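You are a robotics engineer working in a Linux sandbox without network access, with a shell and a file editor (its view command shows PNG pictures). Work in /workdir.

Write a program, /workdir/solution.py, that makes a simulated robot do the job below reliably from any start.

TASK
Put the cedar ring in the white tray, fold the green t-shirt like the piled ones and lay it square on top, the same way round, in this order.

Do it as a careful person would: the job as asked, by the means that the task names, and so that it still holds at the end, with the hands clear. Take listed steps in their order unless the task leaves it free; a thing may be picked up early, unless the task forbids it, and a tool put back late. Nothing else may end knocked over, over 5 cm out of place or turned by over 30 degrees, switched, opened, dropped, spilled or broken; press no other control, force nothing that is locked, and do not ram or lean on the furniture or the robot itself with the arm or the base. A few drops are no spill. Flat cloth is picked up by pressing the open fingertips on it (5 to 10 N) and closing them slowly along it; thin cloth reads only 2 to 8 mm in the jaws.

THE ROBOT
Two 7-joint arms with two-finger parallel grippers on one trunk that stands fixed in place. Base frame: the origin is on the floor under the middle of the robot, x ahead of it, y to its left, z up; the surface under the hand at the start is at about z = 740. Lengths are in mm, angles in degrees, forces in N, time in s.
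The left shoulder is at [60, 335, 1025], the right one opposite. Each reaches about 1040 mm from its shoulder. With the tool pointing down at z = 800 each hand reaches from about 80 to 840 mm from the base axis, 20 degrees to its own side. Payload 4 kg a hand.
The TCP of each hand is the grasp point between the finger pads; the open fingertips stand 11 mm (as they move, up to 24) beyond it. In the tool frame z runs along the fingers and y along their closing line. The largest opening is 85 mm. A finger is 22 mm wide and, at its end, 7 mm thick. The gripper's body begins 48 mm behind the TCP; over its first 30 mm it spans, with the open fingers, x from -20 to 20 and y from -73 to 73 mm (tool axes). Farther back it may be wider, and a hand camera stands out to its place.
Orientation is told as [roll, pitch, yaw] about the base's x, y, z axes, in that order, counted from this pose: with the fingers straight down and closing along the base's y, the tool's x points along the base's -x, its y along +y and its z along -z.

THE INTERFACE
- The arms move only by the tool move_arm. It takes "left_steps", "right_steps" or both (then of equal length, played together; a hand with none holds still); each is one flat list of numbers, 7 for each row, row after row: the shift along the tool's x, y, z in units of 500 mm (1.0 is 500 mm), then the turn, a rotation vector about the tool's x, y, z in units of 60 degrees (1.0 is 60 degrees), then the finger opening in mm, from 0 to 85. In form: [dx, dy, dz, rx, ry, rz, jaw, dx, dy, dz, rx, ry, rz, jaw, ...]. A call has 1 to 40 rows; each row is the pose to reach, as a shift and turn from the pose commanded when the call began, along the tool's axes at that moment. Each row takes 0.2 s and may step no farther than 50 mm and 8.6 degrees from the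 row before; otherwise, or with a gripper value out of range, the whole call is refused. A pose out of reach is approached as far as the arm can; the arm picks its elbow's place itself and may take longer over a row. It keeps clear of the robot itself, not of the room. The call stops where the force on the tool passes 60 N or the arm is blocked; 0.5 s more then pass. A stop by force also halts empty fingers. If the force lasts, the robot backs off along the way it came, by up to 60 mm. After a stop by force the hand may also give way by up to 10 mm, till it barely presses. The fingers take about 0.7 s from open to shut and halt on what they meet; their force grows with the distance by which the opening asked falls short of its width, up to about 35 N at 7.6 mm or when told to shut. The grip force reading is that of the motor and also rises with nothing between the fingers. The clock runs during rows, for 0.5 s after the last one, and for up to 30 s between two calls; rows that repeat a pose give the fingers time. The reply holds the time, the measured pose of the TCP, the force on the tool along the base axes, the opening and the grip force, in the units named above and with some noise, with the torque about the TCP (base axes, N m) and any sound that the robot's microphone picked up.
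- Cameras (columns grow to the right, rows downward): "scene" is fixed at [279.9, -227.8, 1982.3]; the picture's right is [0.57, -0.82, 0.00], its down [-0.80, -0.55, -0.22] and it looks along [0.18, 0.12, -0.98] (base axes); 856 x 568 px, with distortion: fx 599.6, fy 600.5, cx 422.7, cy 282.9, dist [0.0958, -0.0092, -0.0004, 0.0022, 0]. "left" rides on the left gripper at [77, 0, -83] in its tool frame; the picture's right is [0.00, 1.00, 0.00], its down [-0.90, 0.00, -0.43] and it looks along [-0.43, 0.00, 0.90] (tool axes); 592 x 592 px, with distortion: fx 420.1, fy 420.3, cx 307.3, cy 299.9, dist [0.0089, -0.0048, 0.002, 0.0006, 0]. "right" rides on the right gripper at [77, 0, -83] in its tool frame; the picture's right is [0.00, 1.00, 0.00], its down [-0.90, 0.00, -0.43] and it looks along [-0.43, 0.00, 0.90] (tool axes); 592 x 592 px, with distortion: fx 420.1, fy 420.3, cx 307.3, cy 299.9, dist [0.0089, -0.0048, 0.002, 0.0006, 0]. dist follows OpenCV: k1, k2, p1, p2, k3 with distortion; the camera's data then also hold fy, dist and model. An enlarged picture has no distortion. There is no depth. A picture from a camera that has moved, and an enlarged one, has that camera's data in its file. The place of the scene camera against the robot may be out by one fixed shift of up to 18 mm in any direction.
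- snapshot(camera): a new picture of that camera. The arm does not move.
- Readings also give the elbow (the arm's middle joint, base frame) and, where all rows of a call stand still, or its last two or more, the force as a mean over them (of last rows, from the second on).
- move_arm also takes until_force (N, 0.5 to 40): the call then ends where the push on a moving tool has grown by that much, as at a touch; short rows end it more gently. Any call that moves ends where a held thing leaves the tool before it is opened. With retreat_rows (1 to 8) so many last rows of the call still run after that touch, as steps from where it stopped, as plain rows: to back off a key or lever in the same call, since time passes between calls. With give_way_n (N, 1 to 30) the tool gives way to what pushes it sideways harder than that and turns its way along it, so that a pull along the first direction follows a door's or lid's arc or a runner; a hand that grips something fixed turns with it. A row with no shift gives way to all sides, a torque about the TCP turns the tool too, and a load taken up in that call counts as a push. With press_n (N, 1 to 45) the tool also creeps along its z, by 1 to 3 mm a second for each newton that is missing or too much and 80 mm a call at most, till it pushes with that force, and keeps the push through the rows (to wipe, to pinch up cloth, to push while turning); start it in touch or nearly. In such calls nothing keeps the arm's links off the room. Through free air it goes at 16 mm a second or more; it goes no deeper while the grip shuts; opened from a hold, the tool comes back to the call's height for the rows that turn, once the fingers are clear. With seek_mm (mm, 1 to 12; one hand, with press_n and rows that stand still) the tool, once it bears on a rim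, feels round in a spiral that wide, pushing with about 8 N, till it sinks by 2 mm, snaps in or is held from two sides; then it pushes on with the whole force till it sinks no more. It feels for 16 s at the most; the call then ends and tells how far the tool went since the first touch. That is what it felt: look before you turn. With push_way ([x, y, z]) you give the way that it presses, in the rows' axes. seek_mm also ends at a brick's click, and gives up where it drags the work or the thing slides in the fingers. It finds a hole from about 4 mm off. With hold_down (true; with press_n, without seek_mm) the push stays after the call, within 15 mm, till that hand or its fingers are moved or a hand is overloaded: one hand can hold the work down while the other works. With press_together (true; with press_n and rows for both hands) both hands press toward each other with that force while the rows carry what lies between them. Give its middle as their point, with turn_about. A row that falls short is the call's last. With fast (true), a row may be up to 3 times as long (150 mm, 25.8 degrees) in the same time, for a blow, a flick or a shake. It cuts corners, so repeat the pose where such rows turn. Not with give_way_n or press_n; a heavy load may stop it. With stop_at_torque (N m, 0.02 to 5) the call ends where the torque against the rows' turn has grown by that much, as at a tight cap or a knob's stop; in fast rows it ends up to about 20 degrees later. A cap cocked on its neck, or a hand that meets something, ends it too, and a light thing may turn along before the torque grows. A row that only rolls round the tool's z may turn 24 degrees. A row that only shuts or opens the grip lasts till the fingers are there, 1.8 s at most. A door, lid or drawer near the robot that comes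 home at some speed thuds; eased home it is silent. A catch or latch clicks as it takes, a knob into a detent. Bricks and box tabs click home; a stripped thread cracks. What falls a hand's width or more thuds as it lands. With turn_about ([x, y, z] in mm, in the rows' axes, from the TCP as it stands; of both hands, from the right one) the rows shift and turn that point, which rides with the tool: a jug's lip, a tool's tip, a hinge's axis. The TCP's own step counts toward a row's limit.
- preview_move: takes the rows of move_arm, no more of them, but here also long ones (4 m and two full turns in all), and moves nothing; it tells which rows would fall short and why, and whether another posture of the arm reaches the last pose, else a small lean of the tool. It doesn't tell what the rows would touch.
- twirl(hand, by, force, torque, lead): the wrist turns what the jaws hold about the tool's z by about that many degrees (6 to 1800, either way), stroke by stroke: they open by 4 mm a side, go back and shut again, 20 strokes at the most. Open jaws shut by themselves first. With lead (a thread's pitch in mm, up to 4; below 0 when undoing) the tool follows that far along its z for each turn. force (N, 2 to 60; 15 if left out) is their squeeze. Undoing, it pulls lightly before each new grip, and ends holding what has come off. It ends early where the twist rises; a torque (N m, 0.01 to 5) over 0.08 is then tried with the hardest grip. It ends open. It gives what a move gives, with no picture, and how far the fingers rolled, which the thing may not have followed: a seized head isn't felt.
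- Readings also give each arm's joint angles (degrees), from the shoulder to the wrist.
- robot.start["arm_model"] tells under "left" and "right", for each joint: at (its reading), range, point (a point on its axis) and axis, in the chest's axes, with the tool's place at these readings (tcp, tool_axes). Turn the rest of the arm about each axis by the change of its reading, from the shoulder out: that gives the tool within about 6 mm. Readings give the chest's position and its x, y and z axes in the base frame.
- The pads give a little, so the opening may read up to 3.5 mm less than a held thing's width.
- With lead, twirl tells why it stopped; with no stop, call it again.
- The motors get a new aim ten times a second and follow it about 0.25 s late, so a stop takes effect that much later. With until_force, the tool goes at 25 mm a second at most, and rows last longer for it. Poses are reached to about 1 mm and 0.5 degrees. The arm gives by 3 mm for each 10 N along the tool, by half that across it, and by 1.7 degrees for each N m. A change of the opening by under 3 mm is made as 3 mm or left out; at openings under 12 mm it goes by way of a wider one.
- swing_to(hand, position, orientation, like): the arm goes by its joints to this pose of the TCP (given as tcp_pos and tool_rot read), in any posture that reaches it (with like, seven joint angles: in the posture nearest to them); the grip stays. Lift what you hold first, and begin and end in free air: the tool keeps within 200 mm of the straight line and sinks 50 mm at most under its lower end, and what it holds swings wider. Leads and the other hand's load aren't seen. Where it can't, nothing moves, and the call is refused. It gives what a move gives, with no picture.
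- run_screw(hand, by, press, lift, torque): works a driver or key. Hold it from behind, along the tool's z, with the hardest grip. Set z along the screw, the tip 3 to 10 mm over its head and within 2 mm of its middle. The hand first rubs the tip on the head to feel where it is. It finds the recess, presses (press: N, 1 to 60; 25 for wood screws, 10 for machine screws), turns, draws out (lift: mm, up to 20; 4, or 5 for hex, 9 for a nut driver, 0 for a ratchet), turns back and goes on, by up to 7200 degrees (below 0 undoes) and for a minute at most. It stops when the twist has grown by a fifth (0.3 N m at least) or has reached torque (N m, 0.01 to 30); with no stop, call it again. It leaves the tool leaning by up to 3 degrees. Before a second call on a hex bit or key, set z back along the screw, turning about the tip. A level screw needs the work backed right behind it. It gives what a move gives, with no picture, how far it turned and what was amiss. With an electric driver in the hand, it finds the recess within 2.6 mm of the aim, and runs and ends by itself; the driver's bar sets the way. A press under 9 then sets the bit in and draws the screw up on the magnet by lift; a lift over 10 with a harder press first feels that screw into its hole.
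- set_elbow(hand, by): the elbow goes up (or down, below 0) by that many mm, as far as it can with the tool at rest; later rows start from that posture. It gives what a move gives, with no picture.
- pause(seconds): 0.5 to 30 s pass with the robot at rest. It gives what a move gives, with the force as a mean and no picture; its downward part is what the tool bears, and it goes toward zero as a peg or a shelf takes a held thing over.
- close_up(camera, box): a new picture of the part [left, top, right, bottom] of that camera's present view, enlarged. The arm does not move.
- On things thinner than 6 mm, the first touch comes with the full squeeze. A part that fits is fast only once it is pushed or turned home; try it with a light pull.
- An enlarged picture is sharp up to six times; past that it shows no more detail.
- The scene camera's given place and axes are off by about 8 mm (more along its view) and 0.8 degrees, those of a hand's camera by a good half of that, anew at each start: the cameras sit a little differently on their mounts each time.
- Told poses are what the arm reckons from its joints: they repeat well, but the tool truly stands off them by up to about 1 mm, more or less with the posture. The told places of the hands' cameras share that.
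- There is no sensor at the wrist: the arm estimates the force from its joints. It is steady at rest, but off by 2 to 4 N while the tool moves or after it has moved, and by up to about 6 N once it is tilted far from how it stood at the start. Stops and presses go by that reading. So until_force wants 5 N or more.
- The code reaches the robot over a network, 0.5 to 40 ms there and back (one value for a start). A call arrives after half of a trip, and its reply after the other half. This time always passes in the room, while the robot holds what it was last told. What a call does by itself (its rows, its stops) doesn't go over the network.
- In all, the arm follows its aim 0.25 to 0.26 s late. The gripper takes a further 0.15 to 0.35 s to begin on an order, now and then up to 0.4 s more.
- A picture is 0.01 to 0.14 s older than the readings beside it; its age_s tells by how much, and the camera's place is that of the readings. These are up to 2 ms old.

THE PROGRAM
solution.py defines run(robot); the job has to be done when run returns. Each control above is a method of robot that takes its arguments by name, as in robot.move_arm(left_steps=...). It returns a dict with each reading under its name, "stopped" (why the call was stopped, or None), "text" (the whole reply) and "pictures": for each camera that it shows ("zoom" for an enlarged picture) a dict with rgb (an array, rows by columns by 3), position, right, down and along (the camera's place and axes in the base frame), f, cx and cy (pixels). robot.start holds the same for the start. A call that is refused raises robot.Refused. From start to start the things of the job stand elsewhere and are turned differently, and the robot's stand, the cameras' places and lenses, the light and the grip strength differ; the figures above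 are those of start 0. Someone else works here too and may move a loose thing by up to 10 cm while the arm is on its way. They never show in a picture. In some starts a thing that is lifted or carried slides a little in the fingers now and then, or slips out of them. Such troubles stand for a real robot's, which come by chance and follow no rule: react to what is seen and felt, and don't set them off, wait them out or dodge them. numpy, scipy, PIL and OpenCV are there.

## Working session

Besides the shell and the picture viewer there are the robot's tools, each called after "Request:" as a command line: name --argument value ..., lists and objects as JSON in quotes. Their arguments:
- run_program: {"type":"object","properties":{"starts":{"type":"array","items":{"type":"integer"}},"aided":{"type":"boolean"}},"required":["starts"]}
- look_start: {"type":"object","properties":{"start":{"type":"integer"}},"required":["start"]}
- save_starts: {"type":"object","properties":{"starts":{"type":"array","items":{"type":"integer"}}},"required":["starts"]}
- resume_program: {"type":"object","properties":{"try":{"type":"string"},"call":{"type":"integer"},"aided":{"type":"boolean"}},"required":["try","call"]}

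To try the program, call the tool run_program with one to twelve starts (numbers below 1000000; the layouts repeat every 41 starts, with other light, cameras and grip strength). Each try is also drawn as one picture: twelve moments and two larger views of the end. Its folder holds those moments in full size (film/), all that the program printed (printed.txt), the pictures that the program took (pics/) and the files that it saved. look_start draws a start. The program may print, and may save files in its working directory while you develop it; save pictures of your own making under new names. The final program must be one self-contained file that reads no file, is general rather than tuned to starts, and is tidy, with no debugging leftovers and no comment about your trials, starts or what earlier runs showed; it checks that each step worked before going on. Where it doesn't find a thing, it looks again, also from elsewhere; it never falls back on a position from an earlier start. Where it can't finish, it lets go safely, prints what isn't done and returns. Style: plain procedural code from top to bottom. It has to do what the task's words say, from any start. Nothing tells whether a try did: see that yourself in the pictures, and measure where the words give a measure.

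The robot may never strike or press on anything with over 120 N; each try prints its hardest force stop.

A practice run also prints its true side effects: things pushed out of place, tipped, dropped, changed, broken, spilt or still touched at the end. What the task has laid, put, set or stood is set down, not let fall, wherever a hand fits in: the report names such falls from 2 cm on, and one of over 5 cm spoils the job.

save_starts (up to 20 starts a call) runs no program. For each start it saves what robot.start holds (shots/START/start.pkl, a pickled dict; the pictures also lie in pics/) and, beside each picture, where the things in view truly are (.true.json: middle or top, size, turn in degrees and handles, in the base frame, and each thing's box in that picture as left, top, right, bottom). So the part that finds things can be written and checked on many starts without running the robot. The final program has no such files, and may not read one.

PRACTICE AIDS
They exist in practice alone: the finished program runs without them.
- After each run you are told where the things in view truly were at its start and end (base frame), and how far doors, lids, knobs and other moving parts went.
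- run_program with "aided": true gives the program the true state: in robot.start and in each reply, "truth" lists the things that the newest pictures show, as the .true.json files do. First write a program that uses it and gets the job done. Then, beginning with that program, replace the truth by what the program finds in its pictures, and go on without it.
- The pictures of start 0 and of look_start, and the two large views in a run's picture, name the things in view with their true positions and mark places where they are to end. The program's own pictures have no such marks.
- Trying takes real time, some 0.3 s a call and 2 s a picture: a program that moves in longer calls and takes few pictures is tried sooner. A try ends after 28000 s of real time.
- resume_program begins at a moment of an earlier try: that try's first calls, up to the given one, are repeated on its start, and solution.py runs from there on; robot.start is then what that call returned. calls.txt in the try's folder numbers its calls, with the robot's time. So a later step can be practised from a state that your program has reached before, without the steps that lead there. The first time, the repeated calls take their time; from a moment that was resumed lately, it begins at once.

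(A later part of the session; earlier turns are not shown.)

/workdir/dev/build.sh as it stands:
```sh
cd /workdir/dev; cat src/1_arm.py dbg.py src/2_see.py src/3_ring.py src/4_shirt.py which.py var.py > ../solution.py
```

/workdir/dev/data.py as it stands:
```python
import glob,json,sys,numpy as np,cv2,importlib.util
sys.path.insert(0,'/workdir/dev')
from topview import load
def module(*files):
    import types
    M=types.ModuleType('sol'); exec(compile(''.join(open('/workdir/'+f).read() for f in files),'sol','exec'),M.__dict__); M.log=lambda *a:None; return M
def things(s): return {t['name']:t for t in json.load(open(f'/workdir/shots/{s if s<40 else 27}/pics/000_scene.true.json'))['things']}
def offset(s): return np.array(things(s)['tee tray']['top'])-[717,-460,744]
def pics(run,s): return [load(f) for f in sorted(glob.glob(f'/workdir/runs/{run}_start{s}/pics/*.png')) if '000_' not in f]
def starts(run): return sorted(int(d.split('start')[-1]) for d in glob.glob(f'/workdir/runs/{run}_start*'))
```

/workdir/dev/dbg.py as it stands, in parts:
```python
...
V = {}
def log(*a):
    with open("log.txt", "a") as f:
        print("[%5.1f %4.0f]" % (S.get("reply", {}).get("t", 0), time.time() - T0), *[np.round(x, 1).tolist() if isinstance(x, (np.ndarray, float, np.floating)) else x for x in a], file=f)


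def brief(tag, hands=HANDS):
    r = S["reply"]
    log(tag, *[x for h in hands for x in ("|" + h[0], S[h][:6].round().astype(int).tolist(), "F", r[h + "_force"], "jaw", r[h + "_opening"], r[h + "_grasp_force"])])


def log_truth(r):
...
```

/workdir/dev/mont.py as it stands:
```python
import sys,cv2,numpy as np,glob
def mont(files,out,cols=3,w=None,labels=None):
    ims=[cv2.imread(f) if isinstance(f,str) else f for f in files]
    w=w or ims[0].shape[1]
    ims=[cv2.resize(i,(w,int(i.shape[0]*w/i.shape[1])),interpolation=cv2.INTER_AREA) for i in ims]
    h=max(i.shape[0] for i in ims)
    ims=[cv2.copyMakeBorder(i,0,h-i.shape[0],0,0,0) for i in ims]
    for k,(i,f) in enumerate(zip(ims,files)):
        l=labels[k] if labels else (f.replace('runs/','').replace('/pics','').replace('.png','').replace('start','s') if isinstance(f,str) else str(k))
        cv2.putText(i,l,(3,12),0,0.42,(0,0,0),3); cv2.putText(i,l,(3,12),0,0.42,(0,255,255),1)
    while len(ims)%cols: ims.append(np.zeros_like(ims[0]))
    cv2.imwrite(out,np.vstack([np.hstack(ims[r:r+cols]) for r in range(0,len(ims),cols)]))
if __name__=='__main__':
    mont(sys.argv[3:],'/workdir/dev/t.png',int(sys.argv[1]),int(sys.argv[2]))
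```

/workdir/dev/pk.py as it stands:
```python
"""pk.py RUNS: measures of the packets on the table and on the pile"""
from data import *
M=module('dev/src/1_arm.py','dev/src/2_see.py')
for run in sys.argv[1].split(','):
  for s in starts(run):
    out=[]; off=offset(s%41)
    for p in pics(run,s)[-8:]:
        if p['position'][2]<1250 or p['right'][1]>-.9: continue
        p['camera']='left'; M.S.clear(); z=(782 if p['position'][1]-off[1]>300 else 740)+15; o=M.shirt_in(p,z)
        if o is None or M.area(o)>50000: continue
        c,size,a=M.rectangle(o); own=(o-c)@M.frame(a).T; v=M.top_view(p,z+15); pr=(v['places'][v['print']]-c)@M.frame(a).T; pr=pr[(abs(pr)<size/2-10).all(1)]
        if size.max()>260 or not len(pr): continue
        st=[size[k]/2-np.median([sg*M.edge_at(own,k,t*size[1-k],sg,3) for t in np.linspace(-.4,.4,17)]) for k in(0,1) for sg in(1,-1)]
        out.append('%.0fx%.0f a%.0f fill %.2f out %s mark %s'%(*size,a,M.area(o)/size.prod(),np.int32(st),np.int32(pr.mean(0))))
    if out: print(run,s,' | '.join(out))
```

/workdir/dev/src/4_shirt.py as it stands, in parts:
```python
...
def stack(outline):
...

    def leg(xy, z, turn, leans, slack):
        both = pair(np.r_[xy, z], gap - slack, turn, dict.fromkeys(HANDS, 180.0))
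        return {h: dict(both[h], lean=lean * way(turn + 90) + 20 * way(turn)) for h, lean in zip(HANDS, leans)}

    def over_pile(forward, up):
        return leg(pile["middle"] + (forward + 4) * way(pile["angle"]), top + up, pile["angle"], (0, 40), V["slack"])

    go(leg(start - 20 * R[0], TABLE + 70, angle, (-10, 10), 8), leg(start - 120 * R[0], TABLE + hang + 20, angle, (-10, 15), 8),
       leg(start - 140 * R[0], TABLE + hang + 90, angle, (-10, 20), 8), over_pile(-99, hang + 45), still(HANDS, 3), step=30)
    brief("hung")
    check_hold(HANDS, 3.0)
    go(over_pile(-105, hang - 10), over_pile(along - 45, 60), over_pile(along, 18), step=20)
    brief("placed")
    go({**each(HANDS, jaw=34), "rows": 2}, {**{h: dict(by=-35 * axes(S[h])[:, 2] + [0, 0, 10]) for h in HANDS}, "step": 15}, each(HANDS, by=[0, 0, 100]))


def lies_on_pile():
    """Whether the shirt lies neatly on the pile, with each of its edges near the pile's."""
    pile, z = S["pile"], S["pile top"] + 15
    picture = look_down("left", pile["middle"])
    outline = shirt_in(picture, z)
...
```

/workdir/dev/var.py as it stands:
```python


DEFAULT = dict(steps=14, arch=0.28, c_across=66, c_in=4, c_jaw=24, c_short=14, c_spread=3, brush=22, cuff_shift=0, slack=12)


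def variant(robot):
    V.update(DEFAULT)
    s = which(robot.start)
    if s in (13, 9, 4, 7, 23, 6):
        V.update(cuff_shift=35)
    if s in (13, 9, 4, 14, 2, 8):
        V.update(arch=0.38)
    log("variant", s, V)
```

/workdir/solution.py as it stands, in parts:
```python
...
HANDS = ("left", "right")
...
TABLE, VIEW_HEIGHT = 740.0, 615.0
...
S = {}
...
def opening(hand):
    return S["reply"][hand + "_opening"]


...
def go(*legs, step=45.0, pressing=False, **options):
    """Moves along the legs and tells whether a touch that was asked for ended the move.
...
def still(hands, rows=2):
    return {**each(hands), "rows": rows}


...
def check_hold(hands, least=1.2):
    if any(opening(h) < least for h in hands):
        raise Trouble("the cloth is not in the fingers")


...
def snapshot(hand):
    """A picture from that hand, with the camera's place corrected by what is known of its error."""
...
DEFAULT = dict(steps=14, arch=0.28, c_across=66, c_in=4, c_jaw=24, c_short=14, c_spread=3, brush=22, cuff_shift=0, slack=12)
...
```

```bash
cd /workdir/runs; for s in 0 7 23 9; do echo == $s; grep -A9 'strip' 022_start$s/log.txt | grep -v 'pic' | cut -c1-230 | head -24; done
```

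```text
== 0
[214.3 1183] strip [593.6, 0.4] [430.9, 180.5] -1.9
[220.9 1223] touch |l [399, 76, 739, 268, 0, 0] F [-0.6, 2.3, 8.8] jaw 24.0 0.9 |r [381, -56, 739, 88, 0, 0] F [-1.1, 0.4, 6.8] jaw 24.0 0.6
[227.8 1327] shut [0.5 2.6] |l [399, 76, 739, 268, 0, 0] F [0.5, 1.8, 5.5] jaw 0.0 25.5 |r [381, -56, 737, 88, 0, 0] F [0.3, -0.3, 9.5] jaw 2.8 14.4
[227.8 1327] trouble the cloth is not in the fingers
[238.8 1418] seen: misfit 4.2 [795.2, -6.6] 178.2 mark None wide [] size [441.9, 180.3] setbacks 1
[238.8 1418] strip [580.2, 0.9] [441.9, 180.3] -2.3
[244.4 1444] touch |l [385, 76, 739, 268, 0, 0] F [-0.1, 1.9, 7.8] jaw 24.4 1.0 |r [366, -56, 739, 88, 0, 0] F [-1.9, -1.2, 4.9] jaw 24.0 0.1
[250.9 1528] shut [1.9 3.8] |l [385, 76, 738, 268, 0, 0] F [2.2, 1.0, 9.0] jaw 0.4 34.4 |r [366, -56, 736, 88, 0, 0] F [0.4, -2.2, 10.7] jaw 2.8 6.1
[250.9 1528] trouble the cloth is not in the fingers
[261.0 1600] seen: misfit 4.0 [789.3, -6.3] 177.8 mark None wide [] size [442.7, 181.3] setbacks 2
[261.0 1600] strip [575.7, 2.7] [442.7, 181.3] -2.6
[266.7 1620] touch |l [380, 77, 739, 267, 0, 0] F [-1.0, 2.0, 7.4] jaw 24.8 0.1 |r [356, -54, 739, 87, 0, 0] F [-1.5, -1.0, 6.3] jaw 24.0 0.4
[268.8 1646] shut [3.3 4. ] |l [380, 77, 737, 267, 0, 0] F [2.2, 1.2, 11.8] jaw 0.0 27.3 |r [356, -54, 736, 87, 0, 0] F [0.9, 0.0, 9.6] jaw 1.2 21.3
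[268.8 1646] trouble the cloth is not in the fingers
[280.1 1737] seen: misfit 3.9 [784.3, -5.3] 178.1 mark None wide [] size [441.9, 181.3] setbacks 3
[280.1 1737] strip [570.4, 2.1] [441.9, 181.3] -2.3
[286.1 1761] touch |l [375, 76, 739, 268, 0, 0] F [-1.3, 3.1, 10.1] jaw 24.0 0.9 |r [352, -56, 739, 88, 0, 0] F [-0.9, -0.6, 6.2] jaw 23.6 0.0
[292.8 1845] shut [2.1 3.8] |l [375, 76, 738, 268, 0, 0] F [2.0, 1.0, 8.6] jaw 0.8 0.7 |r [352, -56, 736, 88, 0, 0] F [3.0, -0.6, 9.9] jaw 2.4 6.9
[292.8 1845] trouble the cloth is not in the fingers
[302.8 1914] seen: misfit 4.1 [776.2, -7.4] 177.6 mark None wide [] size [442.7, 180.5] setbacks 4
[316.5 1956] touch |l [561, 2, 743, 180, 0, 0] F [-1.2, 1.7, -0.1] jaw 40.0 0.4
[322.6 2019] shut [2.8] |l [561, 2, 743, 180, 0, 0] F [-2.4, 0.9, 2.9] jaw 3.2 4.9
[329.3 2084] drawn |l [541, -268, 756, 180, 7, -9] F [-0.7, 1.3, 0.3] jaw 3.2 4.4
== 7
[230.9 1260] strip [535.7, 84.2] [437.8, 187.2] 0.0
[237.5 1296] touch |l [343, 157, 739, 270, 0, 0] F [-0.4, 3.0, 13.1] jaw 24.8 0.9 |r [322, 25, 739, 90, 0, 0] F [0.8, -0.1, 8.2] jaw 24.8 0.4
[244.0 1390] shut [-1.2  1.3] |l [343, 157, 741, 270, 0, 0] F [2.3, 1.7, 9.6] jaw 2.1 1.5 |r [322, 25, 739, 90, 0, 0] F [2.0, -0.4, 7.9] jaw 0.3 1.0
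[244.0 1390] trouble the cloth is not in the fingers
[254.7 1481] seen: misfit 5.0 [744.2, 85.1] 180.0 mark None wide [] size [441.1, 185.6] setbacks 1
[254.7 1481] strip [527.2, 85.4] [441.1, 185.6] 0.0
[260.6 1510] touch |l [330, 157, 739, 270, 0, 0] F [-1.8, 3.4, 12.2] jaw 24.5 0.6 |r [317, 25, 739, 90, 0, 0] F [-1.4, -1.8, 8.1] jaw 24.8 0.3
[267.3 1607] shut [0.5 2. ] |l [330, 157, 739, 270, 0, 0] F [-0.1, 4.1, 9.3] jaw 1.8 1.2 |r [317, 25, 738, 90, 0, 0] F [2.8, -0.2, 7.9] jaw 0.3 1.7
[267.3 1607] trouble the cloth is not in the fingers
[278.3 1683] seen: misfit 5.0 [736.7, 86.8] 180.7 mark None wide [] size [440.5, 185.9] setbacks 2
[278.3 1683] strip [519.4, 84.3] [440.5, 185.9] 0.6
[284.0 1706] touch |l [322, 156, 739, 271, 0, 0] F [-1.3, 3.9, 11.5] jaw 24.1 0.5 |r [311, 24, 739, 91, 0, 0] F [-0.1, -2.5, 8.2] jaw 24.1 0.3
[290.7 1791] shut [1.9 2.3] |l [322, 156, 738, 271, 0, 0] F [3.4, 2.6, 11.6] jaw 0.7 0.6 |r [311, 24, 738, 91, 0, 0] F [2.3, 0.5, 9.4] jaw 0.0 14.6
[290.7 1791] trouble the cloth is not in the fingers
[302.2 1887] seen: misfit 5.1 [732.8, 85.6] 179.9 mark None wide [] size [441.7, 184.2] setbacks 3
[302.2 1887] strip [515.1, 85.8] [441.7, 184.2] 0.0
[307.9 1913] touch |l [319, 158, 739, 270, 0, 0] F [-0.4, 5.6, 10.3] jaw 24.8 0.5 |r [308, 26, 739, 90, 0, 0] F [0.1, -0.5, 7.9] jaw 24.5 0.4
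[318.8 2026] shut [2.1 2.8] |l [319, 158, 738, 270, 0, 0] F [2.4, 4.2, 14.2] jaw 0.3 1.3 |r [308, 26, 737, 90, 0, 0] F [2.0, -0.3, 9.6] jaw 0.0 10.3
[318.8 2026] trouble the cloth is not in the fingers
[330.4 2100] seen: misfit 5.2 [727.2, 86.0] 180.0 mark None wide [] size [438.8, 185.9] setbacks 4
[345.5 2144] touch |l [528, 87, 741, 180, 0, 0] F [0.3, 2.0, 3.1] jaw 39.9 0.0
[351.6 2207] shut [2.9] |l [528, 87, 741, 180, 0, 0] F [-0.7, 2.9, 3.9] jaw 3.8 9.1
[358.5 2275] drawn |l [495, -72, 756, 180, 0, 0] F [-1.3, 3.7, -1.0] jaw 3.8 9.6
== 23
[220.8 1205] strip [641.8, 41.4] [445.0, 189.1] 0.0
[227.5 1242] touch |l [448, 107, 739, 270, 0, 0] F [-0.1, -0.5, 9.1] jaw 24.3 0.3 |r [436, -25, 739, 90, 0, 0] F [-2.4, 1.2, 6.6] jaw 23.9 0.0
[230.2 1279] shut [1.3 1.9] |l [448, 107, 739, 270, 0, 0] F [1.8, 0.4, 9.8] jaw 0.0 33.7 |r [436, -25, 738, 90, 0, 0] F [0.3, 2.0, 7.4] jaw 1.9 25.3
[230.2 1279] trouble the cloth is not in the fingers
[240.6 1362] seen: misfit 3.6 [854.4, 36.9] 179.1 mark None wide [] size [440.4, 189.3] setbacks 1
[240.6 1362] strip [637.5, 39.8] [440.4, 189.3] -0.6
[246.6 1387] touch |l [438, 108, 739, 269, 0, 0] F [0.5, 1.0, 7.5] jaw 23.9 0.2 |r [431, -24, 739, 89, 0, 0] F [-0.7, 0.3, 7.5] jaw 24.3 0.4
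[253.6 1470] shut [2.4 2.4] |l [438, 108, 738, 269, 0, 0] F [3.1, 0.1, 9.5] jaw 0.0 2.4 |r [431, -24, 738, 89, 0, 0] F [1.4, 0.6, 9.6] jaw 2.3 12.6
[253.6 1470] trouble the cloth is not in the fingers
[265.0 1556] seen: misfit 3.5 [848.8, 36.5] 178.9 mark None wide [] size [441.6, 189.0] setbacks 2
[265.0 1556] strip [632.8, 40.3] [441.6, 189.0] 0.0
[270.9 1575] touch |l [431, 110, 739, 270, 0, 0] F [-0.8, 1.2, 9.0] jaw 23.6 0.4 |r [419, -22, 739, 90, 0, 0] F [-1.7, 0.0, 6.4] jaw 24.3 0.7
[277.6 1653] shut [2.8 3.4] |l [431, 110, 737, 270, 0, 0] F [3.2, 0.4, 10.6] jaw 0.0 3.2 |r [419, -22, 737, 90, 0, 0] F [1.1, 0.1, 9.5] jaw 3.0 6.5
[277.6 1653] trouble the cloth is not in the fingers
[287.9 1717] seen: misfit 3.5 [842.8, 35.6] 178.5 mark None wide [] size [443.3, 189.1] setbacks 3
[287.9 1717] strip [626.5, 39.7] [443.3, 189.1] 0.0
[293.6 1739] touch |l [424, 110, 739, 270, 0, 0] F [-0.3, 1.1, 8.3] jaw 24.3 0.3 |r [414, -22, 739, 90, 0, 0] F [-0.7, 0.4, 6.2] jaw 23.9 0.6
[300.7 1825] shut [3.2 3.7] |l [424, 110, 737, 270, 0, 0] F [0.6, 0.0, 11.8] jaw 2.3 14.4 |r [414, -22, 736, 90, 0, 0] F [1.3, -0.2, 10.6] jaw 2.3 16.1
[306.6 1898] over |l [831, 112, 759, 270, 16, -5] F [-0.5, -0.9, 1.5] jaw 1.9 13.2 |r [831, -24, 757, 90, 20, 8] F [0.3, 4.0, 1.3] jaw 1.9 15.7
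[313.3 1943] seen: misfit 15.5 [961.2, 17.1] 173.9 mark None wide [] size [220.0, 202.3] setbacks 0
[328.6 2003] touch |l [749, 42, 751, 180, 8, 0] F [-0.2, 0.2, 1.1] jaw 40.7 0.3
[334.7 2070] shut [1.4] |l [749, 42, 752, 180, 8, 0] F [-0.7, 0.0, 1.2] jaw 3.4 15.0
[341.5 2138] drawn |l [595, -122, 758, 180, 0, 0] F [-0.8, -0.2, 0.8] jaw 3.4 14.7
== 9
[236.3 1216] strip [627.6, -4.5] [450.2, 196.7] -3.6
[242.3 1250] touch |l [445, 68, 739, 266, 0, 0] F [-0.6, -0.5, 11.0] jaw 24.8 0.4 |r [412, -62, 739, 86, 0, 0] F [0.2, -1.0, 7.6] jaw 24.4 0.3
[249.4 1359] shut [0.6 1.8] |l [445, 68, 739, 266, 0, 0] F [-1.5, 0.8, 9.1] jaw 2.3 10.0 |r [412, -62, 738, 86, 0, 0] F [2.9, -1.0, 5.9] jaw 1.7 1.6
[256.3 1447] over |l [837, 48, 759, 267, 20, -7] F [-2.8, 0.5, 0.9] jaw 2.3 8.5 |r [828, -92, 759, 86, 16, 5] F [2.0, 0.1, 0.0] jaw 0.0 34.8
[256.3 1447] trouble the cloth is not in the fingers
[277.4 1670] trouble the shirt is not in sight
```

```bash
cd /workdir/runs; ls 022_start9; tail -12 022_start9/calls.txt | cut -c1-200; tail -12 022_start9/log.txt | cut -c1-260; ls 022_start9/film
```

```text
calls.txt
film
film.png
log.txt
pics
printed.txt
solution.py
101 242.3 s move_arm
102 249.4 s move_arm
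103 256.3 s move_arm
104 261.4 s move_arm
105 265.9 s move_arm
106 269.1 s move_arm
107 272.1 s move_arm
108 272.1 s snapshot
109 274.8 s move_arm
110 274.8 s snapshot
111 277.4 s move_arm
112 277.4 s snapshot
[229.5 1180] over |l [825, 11, 754, 177, 20, -9] F [-1.8, 2.1, 1.9] jaw 2.3 42.9 |r [506, -2, 754, 178, 0, 0] F [3.2, 0.0, -0.3] jaw 2.6 42.8
[236.3 1216]   pic 22 tee [[821, -1, 753], [827, -42, 759], [546, 45, 752], [493, 8, 752]] neck [413.0, 0.0, 742.0] open 0.5 top 780.0 corners [[844, 71], [445, 66], [399, -51], [836, -103]]
[236.3 1216] seen: misfit 5.3 [845.1, -20.1] 176.3 mark None wide [] size [450.2, 196.7] setbacks 0
[236.3 1216] strip [627.6, -4.5] [450.2, 196.7] -3.6
[242.3 1250] touch |l [445, 68, 739, 266, 0, 0] F [-0.6, -0.5, 11.0] jaw 24.8 0.4 |r [412, -62, 739, 86, 0, 0] F [0.2, -1.0, 7.6] jaw 24.4 0.3
[249.4 1359] shut [0.6 1.8] |l [445, 68, 739, 266, 0, 0] F [-1.5, 0.8, 9.1] jaw 2.3 10.0 |r [412, -62, 738, 86, 0, 0] F [2.9, -1.0, 5.9] jaw 1.7 1.6
[256.3 1447] over |l [837, 48, 759, 267, 20, -7] F [-2.8, 0.5, 0.9] jaw 2.3 8.5 |r [828, -92, 759, 86, 16, 5] F [2.0, 0.1, 0.0] jaw 0.0 34.8
[256.3 1447] trouble the cloth is not in the fingers
[272.1 1662]   pic 23 tee [[289, 144, 21], [248, 95, 13], [263, 25, 7], [249, 114, 3]] neck [393.0, -10.0, 2.0] open 0.2 top 72.0 corners [[431, 121], [326, 186], [243, 8], [363, -86]]
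[274.8 1666]   pic 24 tee [[289, 144, 21], [248, 95, 13], [263, 25, 7], [249, 114, 3]] neck [393.0, -10.0, 2.0] open 0.2 top 72.0 corners [[431, 121], [326, 186], [243, 8], [363, -86]]
[277.4 1670]   pic 25 tee [[289, 144, 21], [248, 95, 13], [263, 25, 7], [249, 114, 3]] neck [393.0, -10.0, 2.0] open 0.2 top 72.0 corners [[431, 121], [326, 186], [243, 8], [363, -86]]
[277.4 1670] trouble the shirt is not in sight
00_0s.png
01_21s.png
02_41s.png
03_61s.png
04_78s.png
05_97s.png
06_118s.png
07_144s.png
08_170s.png
09_204s.png
10_242s.png
11_277s.png
```

```bash
cd /workdir/dev; cat > pin.py <<'E'
"""pin.py RUNS kind: the pinches of one kind (side, strip, packet)"""
import sys,re,glob
from data import starts
for run in sys.argv[1].split(','):
  for s in starts(run):
    L=open(f'/workdir/runs/{run}_start{s}/log.txt').read().split('\n')
    for i,l in enumerate(L):
        if re.match(r'\[[^\]]*\] '+sys.argv[2]+' ',l):
            o=[];t0=None
            for m in L[i+1:i+5]:
                k=re.match(r'\[\s*(\S+)\s+\S+\] (touch|shut|over|hung)',m)
                if not k: break
                J=re.findall(r'F \[\S+ \S+ (\S+)\] jaw (\S+) (\S+)',m)
                if k[2]=='touch': t0=float(k[1]); o.append('Fz '+'/'.join('%.0f'%float(j[0]) for j in J))
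                else: o.append((('%.1fs '%(float(k[1])-t0)) if k[2]=='shut' else '')+' '.join('%s(%.0f)'%(j[1],float(j[2])) for j in J))
            print(run,s,' | '.join(o))
E
python3 pin.py 022 side | head -14; python3 pin.py 020,021 strip
```

```text
022 0 Fz 4/3 | 6.2s 4.8(3) 2.4(35) | 2.4(35) 3.2(35)
022 0 Fz 5/4 | 6.5s 2.0(35) 2.8(7) | 2.0(34) 2.8(6)
022 2 Fz 6/5 | 6.5s 4.0(10) 2.5(33) | 2.5(33) 3.6(10)
022 2 Fz 4/8 | 1.8s 2.5(33) 3.6(32) | 2.5(33) 3.6(33)
022 3 Fz 3/5 | 2.3s 2.4(22) 4.0(22) | 4.0(21) 2.4(22)
022 3 Fz 7/9 | 2.4s 2.8(22) 2.8(22) | 2.8(21) 2.8(22)
022 4 Fz 6/5 | 6.2s 3.5(10) 2.6(31) | 2.6(31) 3.5(10)
022 4 Fz 8/4 | 6.3s 3.5(5) 3.2(2) | 3.2(4) 2.6(31)
022 6 Fz 5/4 | 6.2s 2.7(15) 2.4(37) | 2.4(37) 2.7(14)
022 6 Fz 5/9 | 6.5s 4.4(4) 3.2(37) | 2.7(37) 3.2(37)
022 6 Fz 4/6 | 1.7s 2.4(37) 2.7(37) | 2.7(37) 2.4(37)
022 7 Fz 7/4 | 6.3s 3.1(12) 2.8(14) | 2.4(12) 3.1(12)
022 7 Fz 8/4 | 2.4s 2.4(40) 2.4(41) | 2.4(41) 2.4(41)
022 8 Fz 8/6 | 6.4s 4.9(6) 2.7(12) | 2.3(12) 4.6(5)
020 0 Fz 9/7 | 6.1s 2.8(6) 2.4(35) | 2.0(4) 2.4(35)
020 4 Fz 12/10 | 6.2s 4.8(5) 5.1(5) | 1.9(31) 1.9(30)
020 6 Fz 10/10 | 6.1s 0.3(1) 2.7(7) | Fz 11/10 | 6.1s 6.5(6) 4.8(7)
020 7 Fz 12/8 | 6.1s 2.4(11) 4.5(7) | 2.1(10) 2.4(40)
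020 11 Fz 10/10 | 6.1s 0.0(17) 4.1(4) | Fz 10/9 | 6.1s 3.2(20) 4.3(6)
020 14 Fz 9/7 | 6.2s 0.0(22) 4.3(5) | Fz 10/8 | 3.0s 3.5(28) 3.5(28)
020 23 Fz 7/8 | 6.2s 6.5(5) 2.3(42)
021 0 Fz 9/6 | 6.7s 1.6(3) 2.0(13)
021 2 Fz 10/12 | 7.0s 3.6(11) 2.5(8) | 3.2(9) 2.5(8)
021 3 Fz 7/8 | 6.9s 3.2(6) 4.4(6) | 2.8(4) 3.2(3)
021 6 Fz 9/9 | 6.1s 2.0(37) 4.1(5) | 1.5(37) 2.0(37)
021 7 Fz 12/7 | 6.1s 3.5(41) 3.5(6) | 3.5(40) 3.1(5)
021 8 Fz 10/7 | 6.2s 3.4(7) 1.9(45) | 3.4(6) 1.9(45)
021 9 Fz 11/10 | 1.7s 2.0(43) 2.0(43) | 1.7(42) 2.0(43)
021 11 Fz 11/10 | 6.1s 2.0(21) 5.2(4) | 2.0(21) 2.0(21)
021 13 Fz 10/10 | 1.7s 2.0(32) 2.0(32) | 2.0(32) 0.7(32)
021 14 Fz 7/8 | 6.7s 6.6(3) 3.1(7) | 2.0(24) 2.3(6)
021 23 Fz 10/8 | 6.1s 4.2(5) 2.7(42)
```

```bash
cd /workdir/dev; python3 hm.py 022 190 - 8 2>&1 | tail -20; python3 pk.py 022
```

```text
022 2 10/28/42/52 sd10.6
022 2 10/24/38/41 sd9.1
022 3 -4/24/65/74 sd18.5
022 3 8/17/30/36 sd6.8
022 4 11/26/35/71 sd8.5
022 4 8/24/40/68 sd10.4
022 8 14/26/36/41 sd8.5
022 8 2/28/52/72 sd13.4
022 11 18/32/48/66 sd9.3
022 11 17/26/38/47 sd7.4
022 13 22/32/47/65 sd8.7
022 13 16/23/40/60 sd9.0
022 14 12/28/34/46 sd7.6
022 14 2/30/46/50 sd14.3
022 2 212x185 a0 fill 0.91 out [6 1 1 3] mark [-47   1] | 221x189 a-1 fill 0.89 out [3 1 3 5] mark [-48  -1]
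022 3 216x183 a-1 fill 0.91 out [4 2 3 1] mark [-51   0] | 219x186 a1 fill 0.88 out [9 1 5 2] mark [-52   0]
022 4 220x224 a3 fill 0.84 out [ 4  3 18  8] mark [-54  -3]
022 6 200x198 a2 fill 0.87 out [ 5  2 10  1] mark [-46   1]
022 8 222x187 a4 fill 0.86 out [2 2 8 2] mark [-53   0]
022 11 214x184 a5 fill 0.93 out [3 1 1 2] mark [-49   4] | 224x180 a0 fill 0.92 out [4 1 1 2] mark [-51   1]
022 13 209x201 a0 fill 0.87 out [11  3  1  4] mark [-48   0] | 212x199 a4 fill 0.86 out [6 5 7 4] mark [-39   0]
022 23 216x199 a-7 fill 0.90 out [9 1 3 1] mark [-49  -2]
```

View /workdir/dev/t.png

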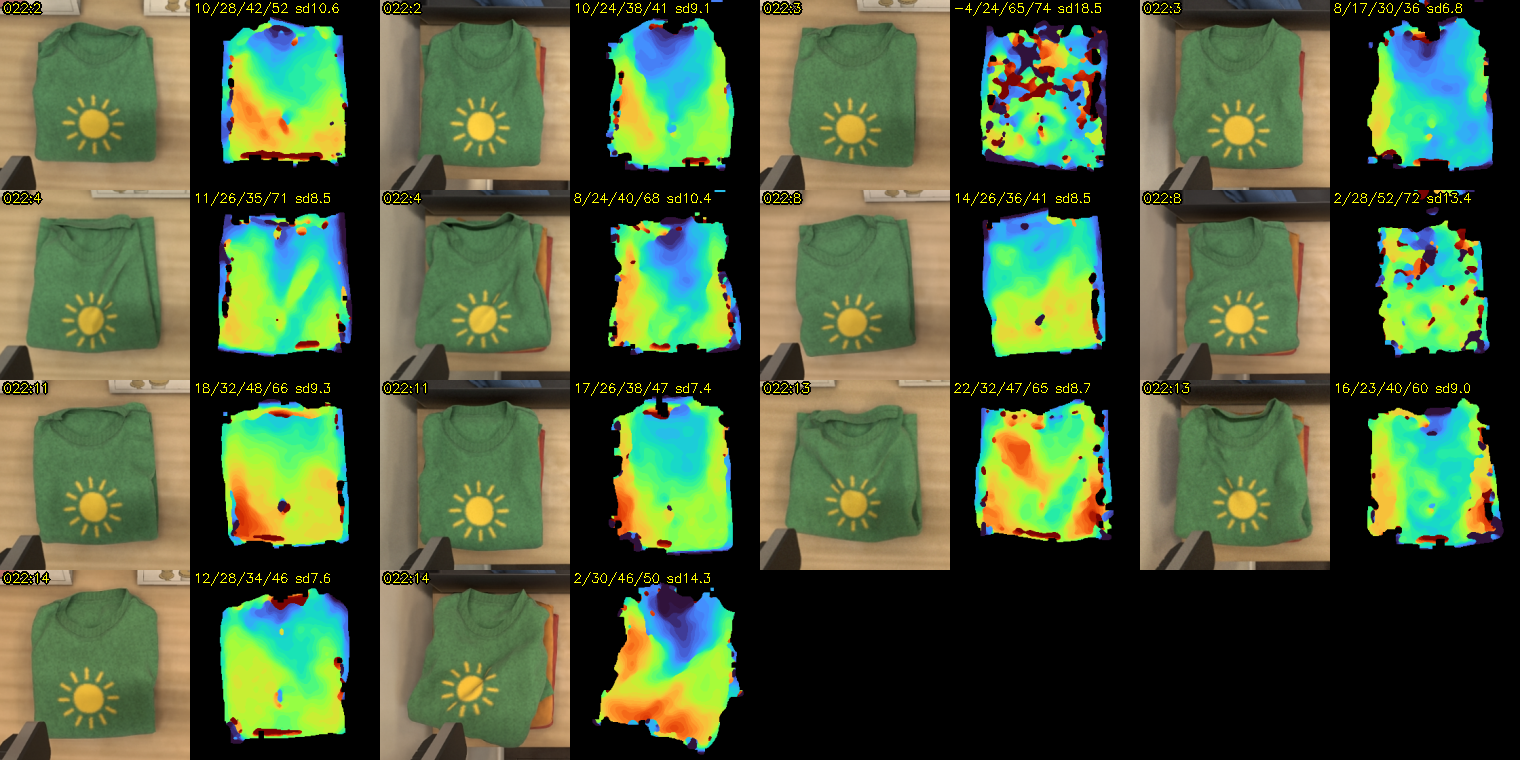

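```bash
cd /workdir/runs; for s in 14 8 2 3; do echo == $s; grep -A8 '\] packet' 022_start$s/log.txt | cut -c1-220 | head -8; done; echo; grep -B4 -A8 '!!' 022_start8/log.txt | cut -c1-330 | sed -n 1,22p
```

```text
== 14
[250.8 1408] packet [766.9, -5.5] [227.0, 192.5] 3.0
[257.4 1446] touch |l [807, 64, 739, 183, 16, -9] F [-2.2, 0.3, 7.2] jaw 62.4 0.8 |r [814, -72, 739, 183, 15, 11] F [-4.7, -2.4, 5.8] jaw 62.4 0.5
[259.9 1503] shut [2.1 2.7] |l [807, 64, 739, 183, 16, -9] F [0.4, -7.8, 7.0] jaw 8.6 22.2 |r [814, -72, 738, 183, 15, 11] F [-3.2, 5.7, 9.5] jaw 6.2 28.1
[266.9 1645] hung |l [438, 516, 980, 181, 20, 0] F [-0.4, -7.5, 0.4] jaw 8.2 22.1 |r [440, 398, 985, 181, 19, 40] F [-2.1, 4.2, -0.1] jaw 5.9 28.1
[270.2 1715] placed |l [582, 521, 801, 181, 20, 0] F [-0.8, -8.5, 1.7] jaw 8.2 21.8 |r [582, 401, 802, 181, 19, 41] F [-2.0, 6.6, 1.4] jaw 5.9 27.9
[279.8 1804]   pic 22 tee [[597, 509, 783], [464, 508, 783], [494, 398, 791], [486, 541, 798]] neck [640.0, 461.0, 783.0] open 0.3 top 835.0 corners [[630, 539], [449, 583], [406, 424], [613, 382]]
[279.8 1804] result [-4.9, 5.7] [242.7, 201.9] -15.6
[286.6 1815]   pic 23 tee [[597, 509, 783], [464, 508, 783], [494, 398, 791], [486, 541, 798]] neck [640.0, 461.0, 783.0] open 0.3 top 835.0 corners [[630, 539], [449, 583], [406, 424], [613, 382]]
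== 8
[279.2 1640] packet [754.8, 101.6] [215.2, 179.0] 4.2
[286.0 1679] touch |l [788, 163, 739, 184, 9, -9] F [-1.0, -0.5, 5.3] jaw 62.3 1.0 |r [797, 43, 740, 184, 23, 12] F [0.8, -0.1, 5.4] jaw 62.7 0.9
[289.2 1754] shut [3.  2.4] |l [788, 163, 738, 184, 9, -9] F [-1.4, -6.5, 11.1] jaw 6.5 31.1 |r [797, 43, 739, 184, 23, 12] F [1.1, 9.1, 7.8] jaw 8.4 40.6
[296.4 1922] hung |l [436, 652, 969, 183, 20, 0] F [-2.0, -8.6, 2.2] jaw 6.1 29.2 |r [438, 550, 970, 183, 21, 49] F [2.2, 6.7, -0.9] jaw 8.0 38.6
[300.0 2010] placed |l [573, 663, 799, 182, 20, 1] F [-3.6, -9.5, 3.4] jaw 6.1 29.0 |r [574, 558, 803, 183, 38, 67] F [0.2, 11.2, -0.2] jaw 7.6 38.9
[313.9 2094] swing right [-10.5, 4.2, -1.9, 95.6, -0.2, 79.9, 8.8]
[313.9 2096]   pic 25 tee [[638, 635, 793], [624, 593, 796], [531, 646, 803], [481, 567, 792]] neck [639.0, 622.0, 797.0] open 0.2 top 827.0 corners [[631, 537], [629, 689], [435, 683], [444, 517]]
[313.9 2096] result [4.5, -6.9] [207.5, 170.3] -2.1
== 2
[277.0 1642] packet [668.5, 5.1] [216.4, 188.7] 0.0
[283.3 1667] touch |l [707, 70, 738, 180, 0, -10] F [-1.0, -4.4, 1.1] jaw 62.3 0.0 |r [707, -55, 738, 180, 0, 10] F [-1.6, 0.1, 5.1] jaw 62.3 0.4
[286.3 1730] shut [3.8 3.3] |l [707, 70, 736, 180, 0, -10] F [-1.4, -9.4, 7.6] jaw 8.6 33.3 |r [707, -55, 737, 180, 0, 10] F [-1.8, 6.0, 11.5] jaw 6.8 32.7
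[293.1 1874] hung |l [340, 515, 973, 180, 20, -1] F [-1.9, -7.0, 0.5] jaw 8.6 32.1 |r [339, 406, 974, 180, 20, 40] F [-1.2, 5.8, 0.9] jaw 6.1 32.6
[296.4 1937] placed |l [478, 516, 800, 180, 20, 0] F [-0.8, -9.4, 0.0] jaw 8.6 32.5 |r [476, 405, 803, 180, 20, 40] F [-0.3, 9.1, 2.3] jaw 6.1 33.2
[305.1 2000]   pic 23 tee [[508, 489, 791], [512, 435, 791], [377, 478, 789], [380, 502, 790]] neck [544.0, 454.0, 783.0] open 0.3 top 829.0 corners [[535, 392], [509, 556], [332, 556], [331, 371]]
[305.1 2000] result [-0.1, -1.0] [220.9, 189.2] -1.0
[307.9 2006] done
== 3
[258.1 1480] packet [605.6, 38.7] [220.3, 186.4] -0.7
[264.3 1515] touch |l [646, 100, 738, 179, 0, -10] F [1.4, -0.1, 3.5] jaw 62.4 0.5 |r [645, -27, 738, 179, 0, 10] F [-2.3, -1.0, 3.5] jaw 62.4 1.0
[266.9 1583] shut [4.  3.6] |l [646, 100, 736, 179, 0, -10] F [-1.4, -6.4, 13.8] jaw 9.2 22.2 |r [645, -27, 736, 179, 0, 10] F [-0.4, 7.5, 9.9] jaw 8.4 21.0
[274.0 1749] hung |l [289, 614, 974, 181, 20, -1] F [1.5, -5.7, 1.7] jaw 7.6 18.6 |r [288, 504, 977, 181, 19, 41] F [-0.5, 4.9, 1.1] jaw 7.2 18.7
[277.4 1842] placed |l [426, 619, 801, 181, 20, 0] F [1.5, -6.8, 5.0] jaw 7.6 18.9 |r [428, 505, 804, 181, 20, 41] F [0.4, 7.5, -0.2] jaw 7.6 18.7
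[286.8 1920]   pic 22 tee [[475, 583, 791], [458, 546, 796], [395, 600, 800], [367, 533, 790]] neck [493.0, 559.0, 790.0] open 0.2 top 829.0 corners [[471, 470], [474, 648], [288, 642], [291, 466]]
[286.8 1921] result [7.2, -1.3] [218.7, 185.4] 0.2
[289.6 1927] done

[211.2 1109] side -1 [19.0, -137.1] [318.9, -227.4]
[217.9 1137] touch |l [824, 226, 741, 183, 36, 2] F [-1.9, -0.3, 9.2] jaw 30.0 0.3 |r [520, 301, 740, 183, 24, 1] F [-0.6, -0.8, 7.5] jaw 30.4 1.8
[219.6 1160] shut [0.8 0.6] |l [824, 226, 742, 183, 36, 2] F [-0.7, -2.3, 8.4] jaw 2.7 44.3 |r [520, 301, 741, 183, 24, 1] F [0.6, 0.1, 6.2] jaw 0.0 32.7
[219.6 1160] trouble the cloth is not in the fingers
[221.7 1182] !! stopped in row 3 (right hand): the held thing left the tool; the commanded pose is now the measured one [[17.0, 58.8, 11.2, 76.9, 2.2, 10.3, -19.3], [58.5, 74.0, -16.0, 33.7, 39.9, 64.7, -73.4]] {'left': [824.0, 226.0, 750.0, 183.0, 36.0, 2.0, 0.0], 'right': [519.0, 301.0, 750.0, 183.0, 24.0, 1.0, 0.0]}
[221.7 1182] back off stopped in row 3 (right hand): the held thing left the tool; the commanded pose is now the measured one
[222.2 1187] !! stopped in row 1 (right hand): the held thing left the tool; the commanded pose is now the measured one [[17.0, 58.8, 11.1, 76.9, 2.2, 10.2, -19.3], [58.5, 74.0, -16.0, 33.7, 39.9, 64.7, -73.4]] {'left': [824.0, 227.0, 750.0, 183.0, 36.0, 2.0, 28.0]}
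[222.2 1187] back off stopped in row 1 (right hand): the held thing left the tool; the commanded pose is now the measured one
[222.2 1209] reach right hand out of reach, approached as far as the arm can row 6 (row 6: the arm would meet the other arm; short by 25.0 mm and 1.0 degrees)
[224.5 1209] !! a pose is out of reach [[17.0, 58.8, 11.1, 77.0, 2.2, 10.2, -19.3], [58.3, 68.6, -16.4, 33.4, 38.4, 68.9, -71.0]] {'right': [520.0, 301.0, 820.0, 183.0, 24.0, 2.0, 25.0]}
[224.5 1209] back off a pose is out of reach
[228.9 1225]   pic 22 tee [[844, 244, 747], [844, 78, 755], [518, 117, 752], [511, 320, 744]] neck [430.0, 79.0, 743.0] open 0.7 top 768.0 corners [[858, 14], [844, 244], [511, 320], [442, -9]]
[228.9 1225] seen: misfit 5.5 [852.3, 101.3] 183.7 mark None wide [-1] size [437.6, 336.3] setbacks 1
[228.9 1225] side -1 [20.5, -136.3] [316.8, -230.0]
[235.7 1245] touch |l [823, 236, 740, 184, 18, 1] F [-1.0, 0.3, 6.5] jaw 30.0 0.2 |r [521, 310, 741, 184, 51, 3] F [-0.3, -0.2, 5.7] jaw 30.4 0.8
[237.4 1267] shut [2.  1.7] |l [823, 236, 739, 184, 18, 1] F [-0.6, -0.8, 5.7] jaw 3.0 44.3 |r [521, 310, 741, 184, 51, 3] F [-0.7, -0.1, 7.1] jaw 2.3 45.2
[241.9 1332] over |l [829, 154, 754, 184, 13, -3] F [-0.3, -0.7, 0.9] jaw 3.0 44.5 |r [538, 42, 756, 184, 0, 0] F [0.7, 0.1, 2.0] jaw 2.3 44.6
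[248.7 1379]   pic 23 tee [[850, 127, 751], [845, 87, 754], [519, 127, 752], [530, 34, 769]] neck [429.0, 89.0, 742.0] open 0.5 top 771.0 corners [[858, 22], [852, 192], [419, 144], [442, 3]]
```

```bash
cd /workdir/runs; ls 022_start14/film; grep -n -E ' (25[0-9]|26[0-9]|27[0-9])\.' 022_start14/calls.txt; cd ../dev; python3 sheet.py 022 150 0,4,6,7,8,14,23 -9 0
```

```text
00_0s.png
01_29s.png
02_48s.png
03_74s.png
04_100s.png
05_128s.png
06_157s.png
07_208s.png
08_260s.png
09_325s.png
10_388s.png
11_471s.png
98:98 250.8 s move_arm
99:99 250.8 s snapshot
100:100 255.7 s move_arm
101:101 257.4 s move_arm
102:102 259.9 s move_arm
103:103 266.9 s move_arm
104:104 270.2 s move_arm
105:105 274.9 s move_arm
106:106 279.8 s move_arm
107:107 279.8 s snapshot
```

View /workdir/dev/t.png

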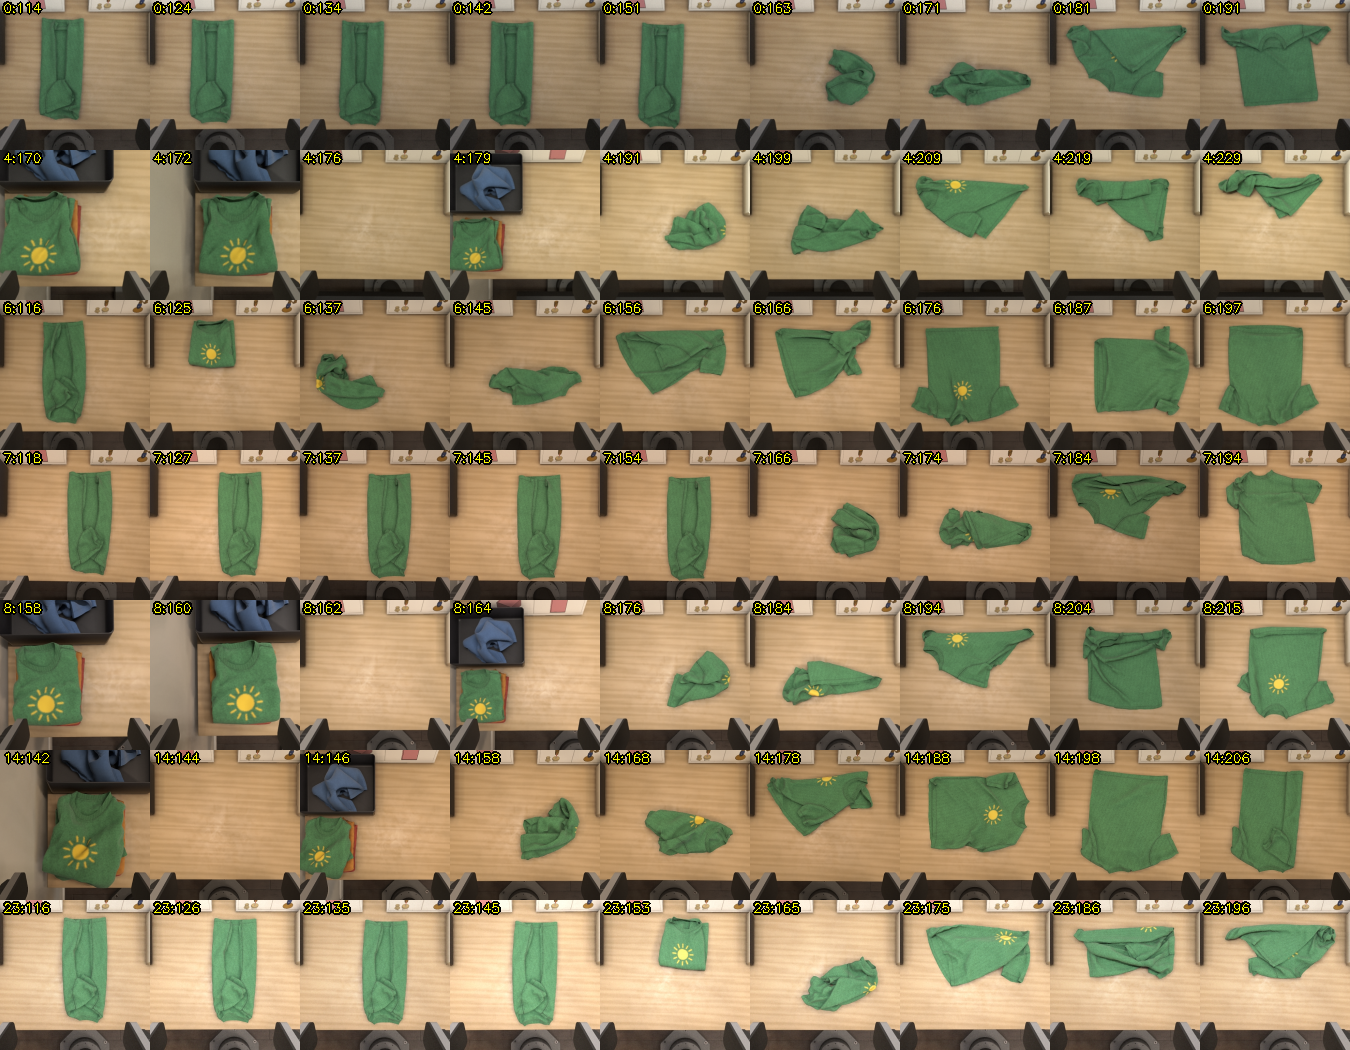

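```bash
cd /workdir/dev
cat > mkres.py <<'E'
"""mkres.py RUN START 'python body' -> solution.py that resumes with that start's knowledge"""
import sys,re,subprocess
run,s,body=sys.argv[1:4]
L=open(f'/workdir/runs/{run}_start{s}/log.txt').read()
t=re.search(r'\] table (\S+) (\S+) (\S+)',L).groups(); e=re.search(r'error (\[.*?\])',L).group(1)
top=re.search(r'pile top (\S+)',L).group(1); p=re.findall(r'\] pile (\[.*?\]) (\[.*?\]) (\S+)',L)[-1]
subprocess.run(['sh','/workdir/dev/build.sh'])
open('/workdir/solution.py','a').write(f'''

def variant(robot):
    V.update(DEFAULT)
    S.update({{"front": {t[0]}, "back": {t[1]}, "middle": {t[2]}, "left error": np.array({e}), "pile top": {top}, "ring done": True}})
    S["pile"] = dict(middle=np.array({p[0]}), size=np.array({p[1]}), angle={p[2]})
    for h in HANDS:
        S[h][6] = min(opening(h), 85)


def peek():
    log_truth(S["robot"].snapshot(camera="scene"))


def job():
'''+''.join('    '+l+'\n' for l in body.split('\n')))
E
cat >> dbg.py <<'E'
def peek():
    pass


E
python3 - <<'E'
p='/workdir/dev/src/4_shirt.py'; s=open(p).read()
s=s.replace('''    go(leg(start - 20 * R[0], TABLE + 70, angle, (-10, 10), 8), leg(start - 120 * R[0], TABLE + hang + 20, angle, (-10, 15), 8),
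       leg(start - 140 * R[0], TABLE + hang + 90, angle, (-10, 20), 8), over_pile(-99, hang + 45), still(HANDS, 3), step=30)
    brief("hung")
    check_hold(HANDS, 3.0)
    go(over_pile(-105, hang - 10), over_pile(along - 45, 60), over_pile(along, 18), step=20)
    brief("placed")
''','''    go(leg(start - 20 * R[0], TABLE + 70, angle, (-10, 10), 8), leg(start - 120 * R[0], TABLE + hang + 20, angle, (-10, 15), 8),
       leg(start - 140 * R[0], TABLE + hang + 90, angle, (-10, 20), 8), over_pile(-99, hang + 45), still(HANDS, 3), step=30)
    brief("hung")
    peek()
    check_hold(HANDS, 3.0)
    go(over_pile(-105, hang - 10), step=20)
    peek()
    go(over_pile(along - 45, 60), step=20)
    peek()
    go(over_pile(along, 18), step=20)
    peek()
    brief("placed")
''')
open(p,'w').write(s)
E
python3 mkres.py 022 14 'outline, mark = see_shirt()
stack(outline)
lies_on_pile()'; sed -n 92,99p ../runs/022_start14/calls.txt
```

```text
92 238.8 s move_arm
93 242.9 s move_arm
94 246.8 s move_arm
95 246.8 s snapshot
96 248.8 s move_arm
97 248.9 s snapshot
98 250.8 s move_arm
99 250.8 s snapshot
```

Request:
resume_program --try "022_start14" --call 95 --aided true

```text
start 14: the program ran to its end; ended at 281 s after 20 calls; force stops 0; side effects: none; picture: runs/023_start14/film.png
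truly, at the start (base frame, mm): cedar ring middle [535.0, 455.0, 790.0], turned -81.0 degrees; tee tray top [767.0, -460.0, 744.0], turned -90.0 degrees; green t-shirt middle [612.0, -14.0, 772.0], its own corners (two of the hem, then the upper outer ends) [[691.0, -10.0, 741.0], [619.0, -19.0, 741.0], [563.0, 84.0, 741.0], [667.0, -91.0, 741.0]], the middle of its top edge [528.0, 8.0, 745.0], 20% lying open; folded orange t-shirt middle [536.0, 460.0, 771.0], turned -89.0 degrees; cedar block middle [495.0, -485.0, 779.0], turned -73.0 degrees; folded red t-shirt middle [535.0, 452.0, 750.0], turned -91.0 degrees; folded grey shorts middle [536.0, -482.0, 763.0], turned -89.0 degrees
truly, at the end (base frame, mm): cedar ring middle [751.0, -449.0, 752.0], turned -75.0 degrees; tee tray top [767.0, -460.0, 744.0], turned -90.0 degrees; green t-shirt middle [507.0, 482.0, 801.0], its own corners (two of the hem, then the upper outer ends) [[601.0, 493.0, 783.0], [493.0, 517.0, 783.0], [499.0, 423.0, 789.0], [479.0, 535.0, 809.0]], the middle of its top edge [641.0, 463.0, 783.0], 27% lying open; folded orange t-shirt middle [536.0, 460.0, 771.0], turned -89.0 degrees; folded red t-shirt middle [535.0, 452.0, 750.0], turned -91.0 degrees; cedar block middle [495.0, -485.0, 779.0], turned -73.0 degrees; folded grey shorts middle [536.0, -482.0, 763.0], turned -89.0 degrees; brush middle [570.0, -485.0, 784.0], turned -88.0 degrees; folded black shorts middle [523.0, -492.0, 747.0], turned -91.0 degrees; blue shorts middle [771.0, 429.0, 775.0], its own corners (two of the hem, then the upper outer ends) [[722.0, 446.0, 745.0], [764.0, 330.0, 745.0], [805.0, 378.0, 745.0], [802.0, 423.0, 745.0]], the middle of its top edge [865.0, 459.0, 749.0], 26% lying open;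 tub middle [767.0, 430.0, 777.0], turned -90.0 degrees
```

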